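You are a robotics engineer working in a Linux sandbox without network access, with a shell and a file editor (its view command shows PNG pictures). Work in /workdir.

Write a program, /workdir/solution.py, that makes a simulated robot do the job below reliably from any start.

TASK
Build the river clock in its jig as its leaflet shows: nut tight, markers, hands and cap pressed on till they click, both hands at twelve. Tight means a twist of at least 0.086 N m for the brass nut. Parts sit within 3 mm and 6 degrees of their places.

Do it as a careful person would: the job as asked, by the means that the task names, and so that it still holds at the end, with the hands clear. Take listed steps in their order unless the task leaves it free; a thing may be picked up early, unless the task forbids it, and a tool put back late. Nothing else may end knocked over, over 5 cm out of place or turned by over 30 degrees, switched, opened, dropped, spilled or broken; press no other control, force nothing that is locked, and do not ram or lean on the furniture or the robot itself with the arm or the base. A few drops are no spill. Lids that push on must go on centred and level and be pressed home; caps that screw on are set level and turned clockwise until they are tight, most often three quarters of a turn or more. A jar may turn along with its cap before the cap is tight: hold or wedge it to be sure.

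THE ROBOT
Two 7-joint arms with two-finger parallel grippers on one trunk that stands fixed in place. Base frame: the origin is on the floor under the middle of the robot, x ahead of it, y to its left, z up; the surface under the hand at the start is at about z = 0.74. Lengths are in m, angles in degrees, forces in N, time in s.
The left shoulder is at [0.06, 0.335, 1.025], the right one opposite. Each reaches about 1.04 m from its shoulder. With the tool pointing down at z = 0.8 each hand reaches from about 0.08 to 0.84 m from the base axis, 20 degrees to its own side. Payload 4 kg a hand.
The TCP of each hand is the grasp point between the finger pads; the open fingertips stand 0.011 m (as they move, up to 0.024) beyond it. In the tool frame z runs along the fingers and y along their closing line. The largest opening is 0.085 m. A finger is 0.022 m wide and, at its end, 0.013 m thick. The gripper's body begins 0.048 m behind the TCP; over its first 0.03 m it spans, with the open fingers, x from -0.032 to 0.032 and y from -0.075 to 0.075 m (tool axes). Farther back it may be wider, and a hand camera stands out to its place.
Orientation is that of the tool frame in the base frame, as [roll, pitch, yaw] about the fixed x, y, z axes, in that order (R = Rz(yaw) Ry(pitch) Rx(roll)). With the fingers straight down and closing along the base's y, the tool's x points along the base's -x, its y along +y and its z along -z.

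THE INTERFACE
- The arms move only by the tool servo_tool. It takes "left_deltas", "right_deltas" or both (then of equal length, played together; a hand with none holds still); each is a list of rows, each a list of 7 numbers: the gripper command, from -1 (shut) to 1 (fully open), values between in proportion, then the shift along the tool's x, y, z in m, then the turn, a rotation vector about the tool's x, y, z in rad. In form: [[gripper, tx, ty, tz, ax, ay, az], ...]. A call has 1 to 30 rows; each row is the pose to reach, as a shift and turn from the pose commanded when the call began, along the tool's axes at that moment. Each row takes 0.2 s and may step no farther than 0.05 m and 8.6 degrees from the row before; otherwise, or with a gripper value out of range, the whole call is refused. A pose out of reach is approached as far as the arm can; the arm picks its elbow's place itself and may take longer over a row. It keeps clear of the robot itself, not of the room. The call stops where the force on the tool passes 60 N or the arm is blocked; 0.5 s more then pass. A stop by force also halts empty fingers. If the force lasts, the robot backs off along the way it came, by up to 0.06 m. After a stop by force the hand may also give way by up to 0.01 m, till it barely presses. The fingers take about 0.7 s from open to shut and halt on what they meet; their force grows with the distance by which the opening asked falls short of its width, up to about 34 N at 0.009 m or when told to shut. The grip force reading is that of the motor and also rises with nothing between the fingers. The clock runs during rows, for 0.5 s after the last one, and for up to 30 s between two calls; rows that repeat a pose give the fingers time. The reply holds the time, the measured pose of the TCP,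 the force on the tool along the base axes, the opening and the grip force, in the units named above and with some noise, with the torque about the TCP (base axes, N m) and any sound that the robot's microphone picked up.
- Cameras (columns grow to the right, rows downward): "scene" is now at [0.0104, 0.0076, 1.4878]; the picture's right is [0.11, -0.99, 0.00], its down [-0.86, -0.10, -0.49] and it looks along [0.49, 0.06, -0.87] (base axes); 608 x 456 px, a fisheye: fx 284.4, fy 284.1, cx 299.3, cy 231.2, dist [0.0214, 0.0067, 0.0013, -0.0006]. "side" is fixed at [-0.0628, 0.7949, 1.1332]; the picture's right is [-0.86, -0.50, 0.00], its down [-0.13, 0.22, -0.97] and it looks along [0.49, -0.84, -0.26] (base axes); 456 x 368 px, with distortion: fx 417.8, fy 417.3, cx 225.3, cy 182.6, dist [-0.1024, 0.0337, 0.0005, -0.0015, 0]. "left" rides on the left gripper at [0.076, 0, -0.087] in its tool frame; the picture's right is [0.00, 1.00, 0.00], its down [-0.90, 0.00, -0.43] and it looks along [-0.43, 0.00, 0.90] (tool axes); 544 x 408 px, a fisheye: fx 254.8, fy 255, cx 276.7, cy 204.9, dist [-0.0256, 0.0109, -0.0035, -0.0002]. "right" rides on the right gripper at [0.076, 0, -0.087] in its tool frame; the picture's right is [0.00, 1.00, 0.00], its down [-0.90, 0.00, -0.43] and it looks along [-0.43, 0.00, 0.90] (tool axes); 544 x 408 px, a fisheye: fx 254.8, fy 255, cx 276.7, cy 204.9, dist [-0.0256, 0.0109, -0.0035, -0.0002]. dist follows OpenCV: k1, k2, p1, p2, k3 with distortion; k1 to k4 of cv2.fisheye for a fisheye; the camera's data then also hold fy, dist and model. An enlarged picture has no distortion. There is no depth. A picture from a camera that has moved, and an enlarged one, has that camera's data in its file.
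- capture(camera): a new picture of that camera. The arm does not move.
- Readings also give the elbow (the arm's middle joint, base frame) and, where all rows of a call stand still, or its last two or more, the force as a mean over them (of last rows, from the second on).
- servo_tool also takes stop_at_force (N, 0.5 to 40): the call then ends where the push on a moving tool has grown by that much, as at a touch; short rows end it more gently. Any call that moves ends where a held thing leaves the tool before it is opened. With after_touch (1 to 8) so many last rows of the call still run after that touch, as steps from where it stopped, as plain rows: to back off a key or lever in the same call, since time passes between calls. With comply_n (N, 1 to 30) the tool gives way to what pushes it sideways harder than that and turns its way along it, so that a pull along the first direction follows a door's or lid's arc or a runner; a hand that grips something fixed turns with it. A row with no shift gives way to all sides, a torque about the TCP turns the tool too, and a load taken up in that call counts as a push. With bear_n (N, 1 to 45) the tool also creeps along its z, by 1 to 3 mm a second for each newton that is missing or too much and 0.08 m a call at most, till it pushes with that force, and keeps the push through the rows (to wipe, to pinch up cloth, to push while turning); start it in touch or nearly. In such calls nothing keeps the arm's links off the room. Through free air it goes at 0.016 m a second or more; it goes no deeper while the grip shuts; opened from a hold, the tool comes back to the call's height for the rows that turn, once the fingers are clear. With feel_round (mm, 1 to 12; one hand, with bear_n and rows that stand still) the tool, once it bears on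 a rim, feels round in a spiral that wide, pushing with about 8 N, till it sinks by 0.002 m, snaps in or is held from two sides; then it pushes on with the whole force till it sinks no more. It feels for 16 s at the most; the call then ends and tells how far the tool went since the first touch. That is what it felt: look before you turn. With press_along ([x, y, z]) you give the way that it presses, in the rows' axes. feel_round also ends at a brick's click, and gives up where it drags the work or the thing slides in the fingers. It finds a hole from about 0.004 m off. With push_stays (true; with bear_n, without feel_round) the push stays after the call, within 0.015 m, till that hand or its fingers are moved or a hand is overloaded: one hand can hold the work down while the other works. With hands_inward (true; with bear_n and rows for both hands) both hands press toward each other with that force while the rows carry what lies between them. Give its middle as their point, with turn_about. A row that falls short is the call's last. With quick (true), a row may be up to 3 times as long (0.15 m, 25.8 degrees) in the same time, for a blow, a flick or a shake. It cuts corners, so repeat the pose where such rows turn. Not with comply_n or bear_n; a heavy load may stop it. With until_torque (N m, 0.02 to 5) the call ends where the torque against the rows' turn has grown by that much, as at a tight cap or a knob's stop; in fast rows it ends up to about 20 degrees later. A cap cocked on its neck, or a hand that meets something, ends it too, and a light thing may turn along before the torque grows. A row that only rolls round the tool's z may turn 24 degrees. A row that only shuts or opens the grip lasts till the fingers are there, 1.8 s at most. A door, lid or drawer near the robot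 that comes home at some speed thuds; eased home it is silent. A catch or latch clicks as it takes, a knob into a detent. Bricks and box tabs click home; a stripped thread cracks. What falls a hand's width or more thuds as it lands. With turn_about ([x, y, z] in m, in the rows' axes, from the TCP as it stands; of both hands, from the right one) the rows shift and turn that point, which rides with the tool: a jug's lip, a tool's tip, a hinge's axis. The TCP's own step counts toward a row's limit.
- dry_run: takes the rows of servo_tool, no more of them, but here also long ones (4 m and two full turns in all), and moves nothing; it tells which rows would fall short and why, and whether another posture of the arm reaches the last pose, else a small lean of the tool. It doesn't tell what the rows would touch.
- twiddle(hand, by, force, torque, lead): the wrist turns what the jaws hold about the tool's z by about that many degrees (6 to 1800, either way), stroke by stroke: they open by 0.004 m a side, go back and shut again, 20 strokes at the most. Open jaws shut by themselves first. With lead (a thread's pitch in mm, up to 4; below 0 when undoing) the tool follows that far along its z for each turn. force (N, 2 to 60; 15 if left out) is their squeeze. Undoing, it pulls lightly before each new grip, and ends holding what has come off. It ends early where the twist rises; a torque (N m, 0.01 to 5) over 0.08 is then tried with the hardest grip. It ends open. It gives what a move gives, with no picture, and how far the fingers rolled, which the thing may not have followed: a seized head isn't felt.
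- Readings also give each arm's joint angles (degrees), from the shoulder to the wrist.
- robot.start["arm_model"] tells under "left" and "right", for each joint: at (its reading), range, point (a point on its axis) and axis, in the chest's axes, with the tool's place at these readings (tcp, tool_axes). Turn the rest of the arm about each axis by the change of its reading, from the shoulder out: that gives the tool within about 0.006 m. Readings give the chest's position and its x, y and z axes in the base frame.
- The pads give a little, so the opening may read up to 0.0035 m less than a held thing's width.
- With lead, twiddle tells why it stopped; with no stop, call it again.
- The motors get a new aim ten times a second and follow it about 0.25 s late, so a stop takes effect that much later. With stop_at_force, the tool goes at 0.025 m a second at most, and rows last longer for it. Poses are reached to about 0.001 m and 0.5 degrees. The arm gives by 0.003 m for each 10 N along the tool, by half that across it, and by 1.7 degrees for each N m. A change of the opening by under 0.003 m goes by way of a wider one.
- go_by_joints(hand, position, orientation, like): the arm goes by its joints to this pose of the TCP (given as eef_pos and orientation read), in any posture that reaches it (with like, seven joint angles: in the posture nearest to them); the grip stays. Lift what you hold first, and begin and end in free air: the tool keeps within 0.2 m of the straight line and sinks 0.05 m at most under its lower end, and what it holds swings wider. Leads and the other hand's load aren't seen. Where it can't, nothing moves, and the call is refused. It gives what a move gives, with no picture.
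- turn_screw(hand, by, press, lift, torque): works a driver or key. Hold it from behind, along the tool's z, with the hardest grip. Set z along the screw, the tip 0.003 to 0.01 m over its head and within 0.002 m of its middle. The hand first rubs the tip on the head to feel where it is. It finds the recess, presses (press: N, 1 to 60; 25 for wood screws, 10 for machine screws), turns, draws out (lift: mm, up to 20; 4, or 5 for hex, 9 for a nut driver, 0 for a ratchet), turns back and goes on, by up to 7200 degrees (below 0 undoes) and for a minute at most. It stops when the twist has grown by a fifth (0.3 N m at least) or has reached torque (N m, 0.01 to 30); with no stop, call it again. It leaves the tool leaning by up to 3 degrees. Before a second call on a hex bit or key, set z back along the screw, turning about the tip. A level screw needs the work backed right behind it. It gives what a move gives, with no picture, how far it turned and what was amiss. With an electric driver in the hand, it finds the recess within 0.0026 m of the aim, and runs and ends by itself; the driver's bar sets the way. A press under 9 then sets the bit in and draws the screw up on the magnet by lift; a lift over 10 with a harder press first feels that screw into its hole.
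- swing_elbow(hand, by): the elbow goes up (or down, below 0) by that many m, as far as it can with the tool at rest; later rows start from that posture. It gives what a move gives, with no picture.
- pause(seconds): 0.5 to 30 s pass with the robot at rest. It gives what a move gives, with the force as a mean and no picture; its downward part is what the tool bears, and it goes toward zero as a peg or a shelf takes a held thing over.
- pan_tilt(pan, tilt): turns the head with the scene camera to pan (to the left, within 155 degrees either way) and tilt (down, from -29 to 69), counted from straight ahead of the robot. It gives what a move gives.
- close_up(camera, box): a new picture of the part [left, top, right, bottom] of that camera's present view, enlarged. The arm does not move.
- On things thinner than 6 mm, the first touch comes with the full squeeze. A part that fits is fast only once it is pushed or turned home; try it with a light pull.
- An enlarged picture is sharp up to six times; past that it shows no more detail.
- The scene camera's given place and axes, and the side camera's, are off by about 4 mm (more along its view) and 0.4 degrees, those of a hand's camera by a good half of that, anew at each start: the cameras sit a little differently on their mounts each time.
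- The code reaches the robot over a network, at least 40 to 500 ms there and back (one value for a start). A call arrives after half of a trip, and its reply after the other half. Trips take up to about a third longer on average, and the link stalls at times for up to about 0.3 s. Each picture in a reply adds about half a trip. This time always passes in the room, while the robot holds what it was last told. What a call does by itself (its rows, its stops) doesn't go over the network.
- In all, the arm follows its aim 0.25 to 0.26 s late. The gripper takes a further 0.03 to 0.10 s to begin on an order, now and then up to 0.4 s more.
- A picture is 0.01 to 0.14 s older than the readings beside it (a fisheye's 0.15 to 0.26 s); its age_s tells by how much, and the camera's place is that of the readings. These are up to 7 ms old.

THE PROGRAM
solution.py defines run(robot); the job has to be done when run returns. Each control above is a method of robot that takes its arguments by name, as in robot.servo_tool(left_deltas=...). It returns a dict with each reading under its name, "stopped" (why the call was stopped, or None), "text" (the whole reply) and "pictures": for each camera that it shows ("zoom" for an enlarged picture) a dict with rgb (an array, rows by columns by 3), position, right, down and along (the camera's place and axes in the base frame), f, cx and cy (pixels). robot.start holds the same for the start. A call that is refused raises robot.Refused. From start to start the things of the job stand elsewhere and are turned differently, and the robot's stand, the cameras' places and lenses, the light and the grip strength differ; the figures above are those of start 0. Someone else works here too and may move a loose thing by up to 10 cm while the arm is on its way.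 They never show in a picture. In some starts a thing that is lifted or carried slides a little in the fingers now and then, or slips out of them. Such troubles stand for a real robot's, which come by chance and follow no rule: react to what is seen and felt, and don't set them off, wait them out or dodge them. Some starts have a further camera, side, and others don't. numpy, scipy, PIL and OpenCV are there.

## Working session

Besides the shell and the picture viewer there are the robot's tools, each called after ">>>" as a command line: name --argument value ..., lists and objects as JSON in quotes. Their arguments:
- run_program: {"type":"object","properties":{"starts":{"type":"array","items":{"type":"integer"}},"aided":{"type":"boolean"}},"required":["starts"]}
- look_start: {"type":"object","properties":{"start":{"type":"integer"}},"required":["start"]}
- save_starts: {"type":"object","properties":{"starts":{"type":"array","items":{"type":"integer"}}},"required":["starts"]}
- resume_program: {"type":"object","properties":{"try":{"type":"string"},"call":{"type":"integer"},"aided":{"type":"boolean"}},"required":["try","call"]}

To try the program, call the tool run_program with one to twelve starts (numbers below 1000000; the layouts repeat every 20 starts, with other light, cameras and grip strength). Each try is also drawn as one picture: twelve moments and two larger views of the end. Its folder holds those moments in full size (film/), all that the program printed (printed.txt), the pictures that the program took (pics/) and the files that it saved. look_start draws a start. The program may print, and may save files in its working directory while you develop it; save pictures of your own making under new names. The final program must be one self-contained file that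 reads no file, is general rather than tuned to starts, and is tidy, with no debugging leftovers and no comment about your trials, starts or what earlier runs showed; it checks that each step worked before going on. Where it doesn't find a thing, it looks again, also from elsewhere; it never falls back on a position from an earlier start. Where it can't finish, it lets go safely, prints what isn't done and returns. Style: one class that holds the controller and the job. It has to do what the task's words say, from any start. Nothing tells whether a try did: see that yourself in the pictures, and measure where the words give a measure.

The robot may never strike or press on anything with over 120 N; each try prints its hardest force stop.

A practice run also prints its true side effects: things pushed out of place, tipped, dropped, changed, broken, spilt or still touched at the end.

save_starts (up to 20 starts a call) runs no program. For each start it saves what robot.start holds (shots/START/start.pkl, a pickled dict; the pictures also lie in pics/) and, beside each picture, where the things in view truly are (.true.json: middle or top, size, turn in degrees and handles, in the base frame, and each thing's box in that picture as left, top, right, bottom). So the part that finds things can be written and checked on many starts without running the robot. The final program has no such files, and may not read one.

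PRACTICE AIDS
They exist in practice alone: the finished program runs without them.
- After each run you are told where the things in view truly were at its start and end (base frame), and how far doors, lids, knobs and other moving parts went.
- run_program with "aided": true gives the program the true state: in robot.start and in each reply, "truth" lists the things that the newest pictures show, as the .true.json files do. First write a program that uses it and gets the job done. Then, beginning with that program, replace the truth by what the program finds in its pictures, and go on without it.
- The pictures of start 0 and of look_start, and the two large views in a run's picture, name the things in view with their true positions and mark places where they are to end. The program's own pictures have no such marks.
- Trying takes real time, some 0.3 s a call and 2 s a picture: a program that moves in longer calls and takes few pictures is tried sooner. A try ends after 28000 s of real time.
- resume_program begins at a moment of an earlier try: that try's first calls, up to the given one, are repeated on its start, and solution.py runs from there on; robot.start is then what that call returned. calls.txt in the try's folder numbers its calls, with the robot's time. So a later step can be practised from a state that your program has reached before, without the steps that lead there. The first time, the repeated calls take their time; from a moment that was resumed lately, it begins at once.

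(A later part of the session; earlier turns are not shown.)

```bash
cd /workdir; sed -n 1370,1835p dev/clock.py
```

```text
                  block(self.axis, SHAFT_TIP, BUSH_WIDTH / 2, bottom=RUBBER.seat), *self.trays]
        blocks += [block(on_jig(x, y), POSTS, 7 * MM) for x in (-49.5, 49.5) for y in (-49.5, 49.5)]
        blocks += [block(on_jig(-84, y), POSTS + 11 * MM, 5 * MM) for y in (-26, 26)]
        blocks += [part_block(part, pose) for part, pose in self.stock + self.mounted]
        if self.twelve is not None:
            blocks.append(block(self.axis, FACE, DIAL_RADIUS, bottom=FACE - DIAL_THICKNESS))
        return blocks

    def ground(self, point):
        """The height of what lies under a point."""
        return max([BENCH] + [one.top for one in self.obstacles()
                              if beside(one, point) < 0 and one.top < point[2] + 3 * MM])

    def follow_trays(self, part):
        """Take stock anew, less a part that is astray, if the head sees that a tray has moved."""
        before, self.trays = self.trays, spot_trays(self.views)
        if len(before) != len(self.trays) or any(
                apart(old.centre, new.centre) > 6 * MM for old, new in zip(before, self.trays)):
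            self.stock = spot_parts(self.views, without(self.loose, part))

    def sightings(self, part, seat):
        """Rough places where the middle of a part may have come to lie, the likeliest first."""
        if self.laid is not None:
            yield self.laid
        home = seat if self.home is None else self.home + part.middle
        way = np.linspace(home, seat, 20)
        for number, (earlier, views) in enumerate(zip(self.reference, self.rounds())):
            if number == 0:
                self.follow_trays(part)
            places, obstacles, shade = [], self.obstacles(), tray_shade(views)
            for view, before in zip(views, earlier):
                for blob in spot_changes(view, before, self.mounted + self.stock):
                    heights = np.arange(SHAFT_TIP, BENCH, -MM)[:, None]
                    sight = through(view.origin, blob.centre, heights)
                    free = np.cumsum(overlap(obstacles, sight) > 0) == 0
                    place = sight[max(0, free.sum() - 7)]
                    astray = min(apart(place, one) for one in way) / 0.03
                    places.append((astray + unlikeness(part, blob, shade, 10), place))
            places.sort(key=lambda pair: pair[0])
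            yield from (place for doubt, place in places[:3] if doubt < 6)
            if number == 0:
                yield from (seat + part.entry / 2 * UP, home)
            yield from (place for _, place in places[:6])

    def examine(self, part, guess, known):
        """Look at a place from two sides, clear of the dial, and fit a part to what is there."""
        def stations(way, near):
            eyes = [at(guess, CRUISE - CAMERA_PLACE[2]) + reach * toward(way)
                    for reach in (near, near + 0.13)]
            return [(eye, (way + 90) % 180) for eye in eyes]

        def cost(option):
            total = option[1] / 10 + abs(wrap(option[0] - 60 * self.examined)) / 1e5
            for eye, yaw in stations(*option):
                total += outside(eye, (0.33, -0.25), (0.6, 0.3))
                total += strain(eye - tool(yaw).apply(CAMERA_PLACE), tool(yaw)) * 5 * MM
                total += sum(max(0, DIAL_RADIUS + 0.015 - apart(through(eye, guess, z), self.axis))
                             for z in (FACE - DIAL_THICKNESS, FACE)
                             if z > guess[2] + 0.01 and self.twelve is not None)
            return total

        option = min(itertools.product(range(0, 360, 30), (-0.05, 0, 0.05, 0.1)), key=cost)
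        self.examined += 1
        views = [self.look_from("right", eye, yaw, guess, 0.04 + part.middle[0], 0.03)
                 for eye, yaw in stations(*option)]
        colours = self.colours[id(part)]
        found = fit_tumbled(views, part, colours / max(colours.sum(), 1), guess, known)
        if part.stem and found.score < 2 * FOUND:  # In a shadow only its shape tells a marker.
            shape = fit_tumbled(views, part, 0 * colours, guess, known)
            if abs(shape.up[2]) < 0.7 and shape.score > 2.25 * FOUND:
                return shape
        return found

    def search(self, part, target):
        """How and where a part lies."""
        seat, seen = target[:3] + yawed(target[3]).apply(part.middle), []
        for guess in self.sightings(part, seat):
            if all(np.linalg.norm(guess - other) > 8 * MM for other in seen):
                seen.append(guess)
                known = self.stock + [(kind, pose) for kind, pose in self.mounted
                                      if max(apart(guess, seat), apart(pose, target)) > 8 * MM]
                found = self.examine(part, guess, known)
                below = apart(found.origin, target) < 4 * MM and found.origin[2] < part.seat - 5 * MM
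                if found.score > 2 * FOUND and found.middle[2] > BENCH - 8 * MM and not below:
                    self.laid = found.middle
                    return found
        self.laid = None
        raise RuntimeError("it isn't to be seen")

    def grips(self, part, found):
        """Ways to take a part; the cheapest let the tool stand it up by a change of its lean."""
        head = found.origin + part.wall / 2 * found.up
        under = part.wall / 2 * abs(found.up[2]) + part.radius * np.hypot(*found.up[:2])
        ground = self.ground(found.middle)
        aloft = head[2] - under - ground > 4 * MM
        floor = head[2] - under - MM if aloft else ground
        above = max(head[2] - floor, under)
        most, stands = 25 if part.blade.size else MOST_LEAN, found.up[2] > STANDS
        ways = list(itertools.product(range(0, 360, 15), range(-40, 51, 10), np.arange(-7, 8, 3.5)))
        if part.blade.size and stands:
            ways += [(turned, 0, way * out) for turned, way in ((0, -1), (180, 1)) for out in (20, 27)]
        for (turned, lean, aside), play in itertools.product(ways, (0.011, 0.006)):
            yaw, aside, by_blade = 45 + wrap(found.yaw + turned - 45), aside * MM, abs(aside) > 7
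            sin, cos = np.sin(np.radians(lean)), np.cos(np.radians(lean))
            depth = (above - 11 * MM * abs(sin) - aside * sin) / cos
            turn = tool(yaw, lean)
            up = turn.inv().apply(found.up)
            upright = np.degrees(np.arctan2(up[0], -up[2]))
            later = np.clip(upright, LEAST_LEAN, most) if abs(up[1]) < 0.6 else 0
            plain = lean == 0 and abs(aside) < MM
            if part.blade.size:
                askew = abs(np.sin(np.radians(turned))) ** (1 + stands) + (90 < turned < 270) / 8
                plain = plain and turned == 0
            elif stands:
                askew = abs(np.cos(np.radians(turned))) * np.hypot(*found.up[:2]) / 4
            else:
                askew = min(abs(up[1]), 0.5)
            width = max(2 * part.radius, (part.top + part.stem) * abs(up[1]))
            across = up[1] * part.stem / 2
            cost = (150 * askew + min(abs(upright - later), 30 + abs(upright - later) / 3)
                    + abs(lean) / 3 + abs(yaw - 90) / 30 + abs(aside) / MM + 15 * (play < 0.01)
                    + 30 * (stands and not plain) + 40 * max(0, min(3 * MM, under / 2) - depth) / MM)
            yield SimpleNamespace(
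                cost=cost, turn=turn, yaw=yaw, later=later, aloft=aloft, plain=plain, play=play,
                width=2 * part.blade[0] if by_blade else width, thin=part.thin or by_blade,
                roll=-EDGE_ROLL * round(up[1]) * bool(found.roll),
                tips=at(head, floor + above) - turn.apply([aside, across, -depth]))

    def plan_grip(self, part, found):
        """The best grip for which the gripper has room all the way in and the arm has reach."""
        obstacles, best = self.obstacles() + KEEP_OUT, None
        if part.blade.size:
            obstacles.append(block(found.middle, found.origin[2] + BLADE_THICKNESS, yaw=found.yaw,
                                   half=(part.middle[0], part.blade[0] - 2.5 * MM)))
        for grip in sorted(self.grips(part, found), key=lambda grip: grip.cost):
            if best and grip.cost > best.cost:
                break
            back = grip.turn.apply(-UP)
            way = grip.tips + np.array([min(out, 0.07) * back + max(0, out - 0.07) * UP
                                        for out in np.arange(0, 0.13, 0.014)])
            hull = way[:, None] + grip.turn.apply(gripper_hull(grip.width + grip.play))
            tcps = [way[0] + 0.024 * back, at(way[-1] + 0.024 * back, CRUISE)]
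            grip.cost += (40 * max(0, overlap(obstacles, hull, 2.5 * MM).max() / MM - 1)
                          + 2 * overlap(obstacles, hull[0], 8 * MM).max() / MM
                          + 6 * max(strain(tcp, grip.turn) for tcp in tcps)
                          + 50 * sum(apart(miss.tips, grip.tips) < 0.01
                                     and abs(wrap(miss.yaw - grip.yaw, 180)) < 10
                                     for miss in self.misses))
            if best is None or grip.cost < best.cost:
                best = grip
        return best

    def comes_loose(self, way):
        """Draw what the fingers hold a little way, and ease it back unless it comes freely."""
        start = self.pose("right")[0]
        self.anchor("right", start)
        self.shift("right", 3 * MM * way, MM)
        pull = -(self.call("pause", seconds=1)["right_ft_force"] @ way)
        self.width["right"] = self.state["right_opening"]
        self.check_hold("right")
        if pull > 1.3:
            self.move("right", start, step=MM)
        return pull <= 1.3

    def pick_up(self, part, found, grip):
        """Take a part however it lies; False if a light pull doesn't move it."""
        back = grip.turn.apply(-UP)
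        place = grip.tips + fingertip(2 * part.radius) * back
        self.travel("right", place + 0.07 * back, grip.turn, grip.width + grip.play)
        try:
            if self.move("right", place + 0.012 * back, step=5 * MM, stop_at_force=4):
                self.move("right", place - 3 * MM * back * (not grip.aloft), step=2 * MM,
                          stop_at_force=4)
            if (self.pose("right")[0] - place) @ back > 5 * MM:
                raise RuntimeError("the fingers met something on their way down")
            self.pinch(grip.width) if grip.thin and not grip.aloft else self.take("right")
            self.note_held(found.origin, found.middle)
            free = self.state["right_opening"] < grip.width + 2.5 * MM and self.comes_loose(back)
            if not free:
                self.grip("right", grip.width + grip.play)
            return free
        finally:
            self.move("right", place + 0.07 * back, step=0.01)

    def lay_down(self, part, lean=0, roll=0):
        """Set the held part down, with the tool at a lean or a roll, on a flat place with room."""
        if part is RUBBER:
            rest = self.jig[:3] + yawed(self.jig[3]).apply([-0.08, JIG_BERTH, 0])
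        elif part.blade.size and self.trays:
            rest = at(self.trays[0].centre, self.trays[0].top)
        elif part is CAP:
            rest = at(self.axis, FACE) + 0.036 * toward(self.twelve - 105)
        else:
            rest = at(self.axis, FACE) + 0.043 * toward(self.twelve - 45)
        turn = tool(60 if part is RUBBER else LEAN_YAW - 180 * (roll < 0), lean, roll)
        place = rest + (part.stem + 0.018) * UP - turn.apply(self.in_hand)
        self.travel("right", place + 0.01 * UP * bool(roll), turn)
        self.check_hold("right")
        self.probe("right", 0.035, 3, 1.5 * MM)
        self.grip("right", self.state["right_opening"] + 0.01)
        self.shift("right", turn.apply(-0.025 * UP) + 0.02 * UP, 6 * MM)
        self.laid = at(place + turn.apply(self.middle_in_hand), rest[2] + 7 * MM)
        self.misses = []

    def retrieve(self, part, target):
        """Find a part again, stand it up and grip it; False if it is on its target."""
        if self.holds("right"):
            self.lay_down(part)
        elif part.thin and self.laid is None and self.see_seated(part, target) is not None:
            return False
        for _ in range(4):
            found = self.search(part, target)
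            upright = found.up[2] > STANDS
            arrived = ((upright or part.stem) and apart(found.origin, target) < 3.5 * MM
                       and found.origin[2] - part.seat < MM + (not part.thin) * part.entry + 2 * MM)
            grip = self.plan_grip(part, found)
            self.misses.append(grip)
            if arrived and len(self.misses) == 1:
                return False
            levels = [self.ground(found.middle) + part.stem]
            levels += [TRAY for tray in self.trays if beside(tray, found.origin) < 0
                       and (tray.top == HOLDER) == bool(part.stem)]
            level = min(levels, key=lambda z: abs(z - found.origin[2] - MM))
            if (upright and grip.plain and abs(level - found.origin[2]) < 6 * MM
                    and (part.thin or len(self.misses) < 4)
                    and self.grasp(part, np.r_[at(found.origin, level), grip.yaw], grip.play)):
                return True
            if self.pick_up(part, found, grip):
                self.lay_down(part, grip.later, grip.roll)
            elif arrived:
                return False
        raise RuntimeError("it won't stand up")

    # --- Setting the small parts -----------------------------------------------------------------

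    def straighten(self, part, target):
        """Turn a held clock hand to its target's yaw; return a part's offset and a view of it."""
        tcp, turn = self.pose("right")
        offset = turn.apply(self.in_hand)
        held, score, view = self.see(part, [*(tcp + offset), yaw_of(turn)], 3 * MM, 15)
        if score > FOUND:
            offset = held[:3] - view.tcp
        if part.blade.size:
            self.move("right", self.aim["right"][0],
                      yawed(wrap(target[3] - held[3])) * turn if score > FOUND else tool(target[3]))
        return offset, view

    def offer(self, part, target):
        """Carry the held part over its target; return the TCP's place for its seat, and a view."""
        turn = tool(target[3], lean_of(self.aim["right"][1]))
        offset = turn.apply(self.in_hand)
        drop = -offset[2]
        way = np.linspace(self.aim["right"][0], target[:3], 40)
        over_shaft = min(apart(point, self.axis) for point in way) < 0.035
        top = SHAFT_TIP if over_shaft else FACE + 2 * MM
        self.bring("right", at(target, top + 0.012 + part.stem) - offset, turn,
                   TRAY + 0.014 + max(part.stem, -part.bite / 2) + drop)
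        if part.stem and over_shaft:
            self.settle("right", at(target, FACE + 0.012 + part.stem + drop))
        self.check_hold("right")
        offset, view = self.straighten(part, target)
        return at(target[:3] - offset, part.seat + drop), view

    def release(self, part):
        self.grip("right", 2 * part.radius + 5.5 * MM)
        self.laid = None

    def see_seated(self, part, target, turn=12):
        """The pose of a part on the shaft as seen from above, or None if it isn't there."""
        gap, over = 2 * part.radius + 0.02, at(target, SHAFT_TIP + 0.035)
        if apart(self.aim["right"][0], target) > 0.01:
            self.travel("right", over, tool(target[3]), gap)
        else:
            self.rise("right", SHAFT_TIP + 0.03)
            self.gap["right"] = gap
            self.settle("right", over, tool(target[3]) if part.blade.size else None)
        pose, score, view = self.see(part, target, 4 * MM, turn)
        # A part that sits too high seems to lie farther from the camera.
        near = apart(pose, target[:3] + MM * toward(bearing(view.origin - target[:3]))) < 3.6 * MM
        return pose if score > 0.6 * FOUND and near else None

    def confirm(self, part, target, turn=12):
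        pose = self.see_seated(part, target, turn)
        if pose is None:
            raise RuntimeError("it doesn't sit on the shaft")
        self.axis = at(self.axis + (pose[:3] - self.axis) / 3, self.axis[2])
        return pose

    def note_set(self, part, pose):
        self.loose = without(self.loose, part)
        self.mounted.append((part, pose))

    def on_shaft(self, part, yaw):
        return np.r_[at(self.axis, part.seat), yaw]

    def set_washer(self, part):
        target = self.on_shaft(part, 90)
        if self.obtain(part, target):
            self.lower("right", self.offer(part, target)[0], part.entry)
            self.release(part)
        self.confirm(part, target)
        self.note_set(part, target)

    def start_thread(self, target):
        """Put the held nut on its thread and give it a first turn."""
        self.lower("right", self.offer(NUT, target)[0], NUT.entry)
        if self.height("right") > NUT.seat + 5.5 * MM + self.in_hand[2]:
            self.bear("right", 5, feel_round=3)
        place, turn = self.aim["right"]
        self.follow("right", line("right", [(place, turn), (place, tool(target[3] - 140))], MM),
                    bear_n=4)
        self.anchor("right", self.pose("right")[0])
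        self.grip("right", 2 * NUT.radius + 8 * MM)

    def set_nut(self):
        target = self.on_shaft(NUT, 130)
        height = NUT.seat + 3 * MM + fingertip(2 * NUT.radius)
        if self.obtain(NUT, target):
            self.start_thread(target)
        else:
            self.travel("right", at(target, height), tool(target[3] - 140), 2 * NUT.radius + 8 * MM)
        for _ in range(9):
            self.aim["right"] = (self.aim["right"][0], tool(target[3] - 140))
            self.anchor("right", at((self.pose("right")[0] + target[:3]) / 2, height))
            reply = self.call("twiddle", hand="right", by=360, force=15, torque=NUT_TORQUE,
                              lead=NUT_LEAD)
            self.aim["right"], self.gap["right"] = self.pose("right"), self.state["right_opening"]
            if "rose to the torque" in reply["text"]:
                break
            if abs(self.gap["right"] - 2 * NUT.radius - 8 * MM) > 4 * MM:
                raise RuntimeError("the fingers lost it")
        else:
            raise RuntimeError("it doesn't come tight")
        self.confirm(NUT, target)
        self.note_set(NUT, target)

    def push(self):
        """Press on, yielding sideways, unless the part has clicked."""
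        if not self.clicks:
            self.bear("right", PRESS_FORCE + 3 * min(self.failures, 4), comply_n=1.5)

    def insert(self, part, place, force=3):
        """Press the held part home and let go of it. A grip across the first frees a jam."""
        self.lower("right", place, part.entry, force)
        self.push()
        for turn in (-90, 90):
            if self.clicks or part.blade.size or self.height("right") < place[2]:
                break
            self.check_hold("right")
            self.release(part)
            self.move("right", self.aim["right"][0], yawed(turn) * self.aim["right"][1])
            self.take("right", 2 * part.radius)
            self.push()
        self.release(part)

    def press(self, part, target):
        """Press a part home with the fingertips, unless it has clicked."""
        if not self.clicks:
            gap = 2 * part.bore + MM if part.bore else 0
            seated = part.seat + part.top + fingertip(gap)
            self.travel("right", at(target, seated + 0.014), tool(target[3]), gap)
            if not self.probe("right", 0.017, 3, 1.5 * MM):
                raise RuntimeError("it isn't in its place")
            self.push()
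            if not self.clicks and abs(self.height("right") - seated) > MM:
                raise RuntimeError("it didn't click")
            self.clicks += 1

    def set_marker(self, hour):
        part = marker(hour)
        hole = np.r_[at(self.axis + HOUR_RADIUS * toward(self.twelve - 30 * hour), FACE), 90]
        if self.obtain(part, hole):
            place, view = self.offer(part, hole)
            seen, score = fit(view, arc(hole_radius(hour), 0), hole, [4 * MM, 4 * MM, 0, 0], MM)
            if score > FOUND:
                place += (seen - hole)[:3]
                self.twelve += wrap(bearing(seen[:3] - self.axis) - bearing(hole[:3] - self.axis)) / 2
            self.insert(part, place)
        self.press(part, hole)
        self.note_set(part, hole)

    def twelve_on_shaft(self, part):
        return self.on_shaft(part, (self.jig[3] + self.twelve) / 2)

    def turn_to_twelve(self, part, slack):
        """Turn a clock hand on its shaft until it points to twelve."""
        target = self.twelve_on_shaft(part)
        for _ in range(4):
            pose = self.confirm(part, target, 180)
            pose[3] = wrap(pose[3])
            if abs(pose[3] - target[3]) < slack:
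                return
            if self.grasp(part, pose + [0, 0, 1.5 * MM, 0]):
                self.straighten(part, target)
                self.release(part)
        raise RuntimeError("it doesn't point to twelve")

    def set_hand(self, part):
        target = self.twelve_on_shaft(part)
        if self.obtain(part, target):
            self.insert(part, self.offer(part, target)[0], 5)
        self.press(part, target)
        self.turn_to_twelve(part, 2.5)
        self.note_set(part, target)

    def set_cap(self):
        target = self.on_shaft(CAP, 90)
        if self.obtain(CAP, target):
            self.insert(CAP, self.offer(CAP, target)[0])
        self.press(CAP, target)
        self.confirm(CAP, target)
        self.note_set(CAP, target)

    # --- The job ---------------------------------------------------------------------------------

    def steps(self):
        return [
            ("finding the jig", self.prepare),
            ("movement", self.set_movement),
            ("movement check", self.check_movement),
            ("rubber washer", partial(self.set_washer, RUBBER)),
            ("dial", self.set_dial),
            ("dial check", self.check_dial),
            ("steel washer", partial(self.set_washer, STEEL)),
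            ("nut", self.set_nut),
            ("dial check", self.check_dial),
            *((f"marker {hour}", partial(self.set_marker, hour))
              for hour in (12, 3, 6, 9, 4, 5, 7, 8, 10, 11, 1, 2)),
            ("dial check", partial(self.check_dial, True)),
            ("hour hand", partial(self.set_hand, HOUR)),
            ("minute hand", partial(self.set_hand, MINUTE)),
            ("cap", self.set_cap),
            ("hand check", partial(self.turn_to_twelve, MINUTE, 4)),
        ]

    def attempt(self, name, step):
        """Do a step, anew if it goes wrong; whether it worked."""
        self.begin_step()
        for _ in range(TRIES):
            try:
                self.unhand()
                step()
                return True
            except (RuntimeError, self.robot.Refused) as trouble:
                print(f"{name}: {trouble}")
                self.failures += 1
        return False

    def clear_away(self, hand):
        self.put_back(hand)
        self.park(hand)

    def build(self):
        steps = self.steps()
        while steps and self.attempt(*steps[0]):
            steps.pop(0)
        for hand in ("right", "left"):
            self.attempt(f"clearing the {hand} hand", partial(self.clear_away, hand))
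        if steps:
            print("Not done:", ", ".join(name for name, _ in steps))
        else:
            print("The clock is built.")


def run(robot):
    ClockBuilder(robot).build()
```

```bash
cd /workdir; cat dev/wrap.py; cat /tmp/t.py; cat dev/tr.sh; cat dev/mk.py; ls runs | tail -30; cp dev/clock.py dev/clock_v7.py; cp dev/clock.py solution.py
```

```text
# ================= development wrapper =================
import pickle as _pk, sys as _sys, traceback as _tb, re as _re
_LOG = open('trace.txt', 'w'); _OV = []; _N = [0]; _STEP = ['']
def _log(*a): print(*a, file=_LOG); _LOG.flush()
def _r(v, k=1000): return '[' + ' '.join(f'{x*k:.1f}' for x in v) + ']'
_fit = fit
def fit(view, outline, guess, spans, step):
    pose, score = _fit(view, outline, guess, spans, step)
    f = _sys._getframe(1); name = f.f_code.co_name
    if name == 'fit_solid':
        if 'finer' not in f.f_locals: return pose, score
        guess = f.f_locals['guess']; f = f.f_back; name = f.f_code.co_name
    if name in ('see', 'fit_dial', 'see_dial'): name += '<' + f.f_back.f_code.co_name
    _log(f'    FIT#{len(_OV)} {name} score {score:.2f} at {_r(pose[:3])} yaw {pose[3]:.1f} d {_r(pose[:3]-np.array(guess)[:3])} {pose[3]-guess[3]:.1f}')
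    uv = project(view, placed(outline, np.array([pose])))[0, :, 0]
    c = (uv.min(0)+uv.max(0))/2; r = np.ptp(uv, axis=0).max()*0.75+25
    A = np.array([[160/r, 0, 160-160/r*c[0]], [0, 160/r, 160-160/r*c[1]]])
    im = cv2.warpAffine(view.rgb, A, (320, 320), flags=cv2.INTER_AREA)
    for p in uv @ A[:, :2].T + A[:, 2]: cv2.circle(im, tuple(np.round(p*16).astype(int)), 14, (255, 0, 255), -1, cv2.LINE_AA, 4)
    _OV.append((f'{len(_OV)} {_STEP[0]} {name.split("<")[-1]} {score:.2f}', cv2.imencode('.jpg', im[..., ::-1])[1].tobytes()))
    return pose, score
_NAMES = {id(v): k for k, v in list(globals().items()) if isinstance(v, SimpleNamespace)}
_TRUE = dict(RUBBER='rubber', STEEL='steel', NUT='nut', BRASS='brass hour', MAPLE='maple', HOUR='hour hand', MINUTE='minute', CAP='cap')
_CASES, _CHANGES, _B = [], [], [None]
def _pack(v): return {**vars(v), 'rgb': cv2.imencode('.jpg', v.rgb, [1, 95])[1]}
def _unpack(v): return SimpleNamespace(**{**v, 'rgb': cv2.imdecode(v['rgb'], 1)})
def _things():
    th = _B[0].state.get('truth') or []
    return th['things'] if isinstance(th, dict) else th
_fit_tumbled = fit_tumbled
def fit_tumbled(views, part, colours, guess, known):
    f = _fit_tumbled(views, part, colours, guess, known); name = _NAMES[id(part)]
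    th = sorted([t for t in _things() if _TRUE[name] in t['name']], key=lambda t: apart(t['centre'], guess))[:1]
    _log(f'    TUMBLED#{len(_CASES)} {name} ev {f.evidence:.0f} score {f.score:.2f} guess {_r(guess)} at {_r(f.middle)} yaw {f.yaw:.0f} tilt {f.tilt:.0f} roll {f.roll}', *[f"TRUE {_r(t['centre'])} {t['yaw']} {t['tilt']}" for t in th])
    _CASES.append(dict(part=name, guess=guess, views=[_pack(v) for v in views], found=vars(f), truth=th, step=_STEP[0], colours=colours.astype('f2'), known=[(_NAMES[id(p)], q) for p, q in known])); return f
_spot_changes = spot_changes
def spot_changes(view, earlier, known):
    out = _spot_changes(view, earlier, known); _log('    CHANGES', *[_r(p.centre[:2]) for p in out][:8])
    _CHANGES.append(dict(view=_pack(view), earlier=_pack(earlier), known=[(_NAMES[id(p)], q) for p, q in known], step=_STEP[0])); return out
class Logged(ClockBuilder):
    seen = []
    def call(self, control, **kw):
        _N[0] += 1; reply = super().call(control, **kw)
        if 't' in reply and control != 'dry_run' and (_sys._getframe(1).f_code.co_name != 'anchor' or reply['stopped']):
            h = kw.get('hand') or ('left' if 'left_deltas' in kw else 'right'); s = self.state
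            f = _sys._getframe(1); names = []
            while f and f.f_code.co_name != 'attempt': names.append(f.f_code.co_name); f = f.f_back
            extra = [l[:110] for l in reply['text'].split('\n') if not l.startswith(('t:', 'left_', 'right_', 'chest', 'head', 'stops so far', 'truth', 'hardest')) and 'joints allow' not in l]
            extra = [_re.sub(r'the force on the tool changed.*', 'touch', e).replace('the commanded pose is now', '') for e in extra if e]
            o = s[h+'_orientation']
            if 'left_deltas' in kw and 'right_deltas' in kw:
                extra = [f"| r {_r(s['right_eef_pos'])} F{_r(s['right_ft_force'],1)}"] + extra
            _log(f"{_N[0]} t{s['t']} {'<'.join([n for n in names if n not in ("follow","move","carry","_c")][:2])} {h[0]} {_r(s[h+'_eef_pos'])} {o[0]%360:.1f},{o[1]:.1f},{o[2]:.1f} F{_r(s[h+'_ft_force'],1)} op{s[h+'_opening']*1000:.1f}", *extra, *([f"ELBOW {s['right_elbow']}"] if s['right_elbow'][1] < -0.36 else []))
        return reply
    def look(self, camera, point, half):
        v = super().look(camera, point, half)
        self.seen.append((_N[0], _STEP[0], {k: x for k, x in vars(v).items() if k != 'rgb'})); return v
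    def plan_grip(self, part, found):
        g = super().plan_grip(part, found); lean = -g.turn.as_euler('xyz', degrees=True)[1]
        _log(f'    PLAN cost {g.cost:.0f} yaw {g.yaw:.0f} lean {lean:.0f} later {g.later:.0f} tips {_r(g.tips)} plain {g.plain} thin {g.thin} ground {self.ground(found.middle):.3f}'); return g
    countdown = None
    def arm_drop(self, hand, most):
        if self.dropped.count(_STEP[0]) < DROPS.get(_STEP[0], 1) and _re.search(DROP, _STEP[0]):
            self.dropped = self.dropped + (_STEP[0],); rng = np.random.default_rng(int(self.state['t'] * 10)); self.drop_hand = hand
            self.countdown = int(rng.integers(2, 5) if rng.random() < 0.15 else rng.integers(5, most))
    def offer(self, part, target):
        self.arm_drop('right', 38 if part.stem else 30)
        return super().offer(part, target)
    def bring(self, hand, *a):
        if hand == 'left': self.arm_drop('left', 30)
        return super().bring(hand, *a)
    dropped = ()
    def follow(self, hand, poses, **options):
        if self.countdown is not None and hand == self.drop_hand:
            if self.countdown >= len(poses) and not options: self.countdown -= len(poses)
            else:
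                n = 0 if options else self.countdown; self.countdown = None
                if n > 20: super().follow(hand, poses[:n - 5]); poses, n = poses[n - 5:], 5
                poses = (list(poses) + [poses[-1]] * 4)[:n + 4]; rows = self.rows(hand, poses)
                for row in rows[hand + '_deltas'][n:]: row[0] = 2 * (self.state[hand + '_opening'] + 0.008) / FULL_OPENING - 1
                _log('    DROP at', _r(poses[n][0])); self.call('servo_tool', **rows); self.aim[hand] = poses[-1]
                self.gap[hand] = self.state[hand + '_opening']; self.rise(hand, self.aim[hand][0][2] + 0.02 + 0.05 * (hand == 'left')); self.grip(hand, 0)
                raise RuntimeError('forced drop')
        return super().follow(hand, poses, **options)
    def steps(self):
        return super().steps()[FIRST:LAST]
    def attempt(self, name, step):
        self.count = getattr(self, 'count', -1) + 1; _STEP[0] = name
        d = {k: v for k, v in vars(self).items() if k not in ('robot', 'lens', 'views', 'reference')}
        d['state'] = {k: v for k, v in self.state.items() if k not in ('pictures', 'truth')}
        d['loose'] = [_NAMES[id(p)] for p in self.loose]
        for k in ('stock', 'mounted'): d[k] = [(_NAMES[id(p)], q) for p, q in d[k]]
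        d['colours'] = {_NAMES[k]: c.astype('f2') if c.any() else 0 for k, c in self.colours.items()}
        if self.count < 7 or self.count == FIRST: REFS[self.count] = ([_pack(v) for v in self.views], [[_pack(v) for v in g] for g in self.reference])
        STATES[self.count] = (_N[0], _pk.dumps(d))
        _log(f'== step {self.count} {name} after call {_N[0]}')
        def traced():
            try: step()
            except Exception as e:
                _log('!! ', name, repr(e))
                raise
        ok = super().attempt(name, traced)
        if not ok and GO_ON and name.startswith(('rubber', 'steel', 'nut', 'marker', 'hour', 'minute', 'cap')):
            print('SKIPPED', name); super().attempt('clear', partial(self.put_back, 'right')); return True
        return ok
STATES, REFS = {}, {}; GO_ON = False; DROPS = {}
def restore(robot):
    old = _pk.load(open(RESUME, 'rb')); b = Logged.__new__(Logged); _N[0], d = old['states'][FIRST]; vars(b).update(_pk.loads(d))
    views, ref = old['refs'][max(k for k in old['refs'] if k <= FIRST)]
    b.robot, b.lens, b.views, b.reference = robot, old['lens'], [_unpack(v) for v in views], [[_unpack(v) for v in g] for g in ref]; b.count -= 1
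    b.loose = [globals()[n] for n in b.loose]
    b.colours = {id(globals()[k]): np.zeros((48, 48, 48)) + c for k, c in b.colours.items()}
    for k in ('stock', 'mounted'): setattr(b, k, [(globals()[n], q) for n, q in getattr(b, k)])
    return b
def run(robot):
    b = _B[0] = restore(robot) if RESUME else Logged(robot)
    try: b.build()
    except Exception: print(_tb.format_exc()[-900:])
    print('t', b.state.get('t'), 'calls', _N[0])
    _pk.dump(dict(states=STATES, refs=REFS, lens=b.lens, ov=_OV, seen=b.seen, cases=_CASES, changes=_CHANGES), open('dev.pkl', 'wb'))
import os
_n = int(os.getcwd().split('start')[-1]) if 'start' in os.getcwd() else 0
if _n < 1000:
    GO_ON = False; TRIES = 9
    DROP = ['^(rubber washer|steel washer|nut)$', '^(hour hand|minute hand|cap)$', '^(movement|rubber washer)$'][_n % 3]
    DROPS.update({'hour hand': 3, 'minute hand': 3, 'cap': 2, 'rubber washer': 2, 'steel washer': 3, 'nut': 3, 'movement': 4})
    _steps = Logged.steps
    def _sel(self):
        s = _steps(self)
        return [s[:9], s[:3] + s[4:9] + s[22:], s[:4]][_n % 3]
    Logged.steps = _sel
    _attempt = Logged.attempt
    def _att(self, name, step):
        def timed():
            if self.state['t'] > 1700 and not name.startswith('clear'): raise RuntimeError('test time is over')
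            step()
        return _attempt(self, name, timed)
    Logged.attempt = _att
#!/bin/bash
# tr.sh run first_step last_step [width]
sed -n "/== step $2 /,/== step $3 /p" /workdir/runs/$1/trace.txt | sed 's/_c<//; s/stopped in row/row/; s/(right hand)://; s/the right tool went since the first touch/went/; s/ 180.0,/ 180,/; s/RuntimeError//' | grep -v -E "CHANGES|park|^[0-9]+ t[0-9.]+ (rise|anchor|lean)[ <]|settle[<a-z_]* r \[[-0-9. ]* 9[0-9][0-9]\.[0-9]\]" | cut -c1-${4:-150}
"""mk.py [first] [last] [resume run folder]: build the logged solution.py"""
import sys,pickle,os
a=sys.argv[1:]+[None]*3
first=int(a[0] or 0); last=int(a[1]) if a[1] and a[1]!='-' else None; res=a[2] and f'/workdir/runs/{a[2]}/dev.pkl'
drop=os.environ.get("DROP","^$"); extra=open(os.environ['EXTRA']).read() if 'EXTRA' in os.environ else ''
open('/workdir/solution.py','w').write(open('/workdir/dev/clock.py').read()+f'\nFIRST, LAST, RESUME, DROP = {first}, {last}, {res!r}, {drop!r}\n'+open('/workdir/dev/wrap.py').read()+extra)
if res: print('call',pickle.load(open(res,'rb'))['states'][first][0])
047_start1005
047_start1006
047_start1007
047_start1008
047_start1009
048_start4
049_start1000
049_start1005
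049_start1007
049_start1009
049_start31
049_start32
049_start33
049_start34
049_start35
049_start36
049_start37
049_start38
050_start41
050_start42
050_start43
050_start44
050_start45
050_start46
050_start47
050_start48
050_start49
050_start50
050_start51
050_start52
```

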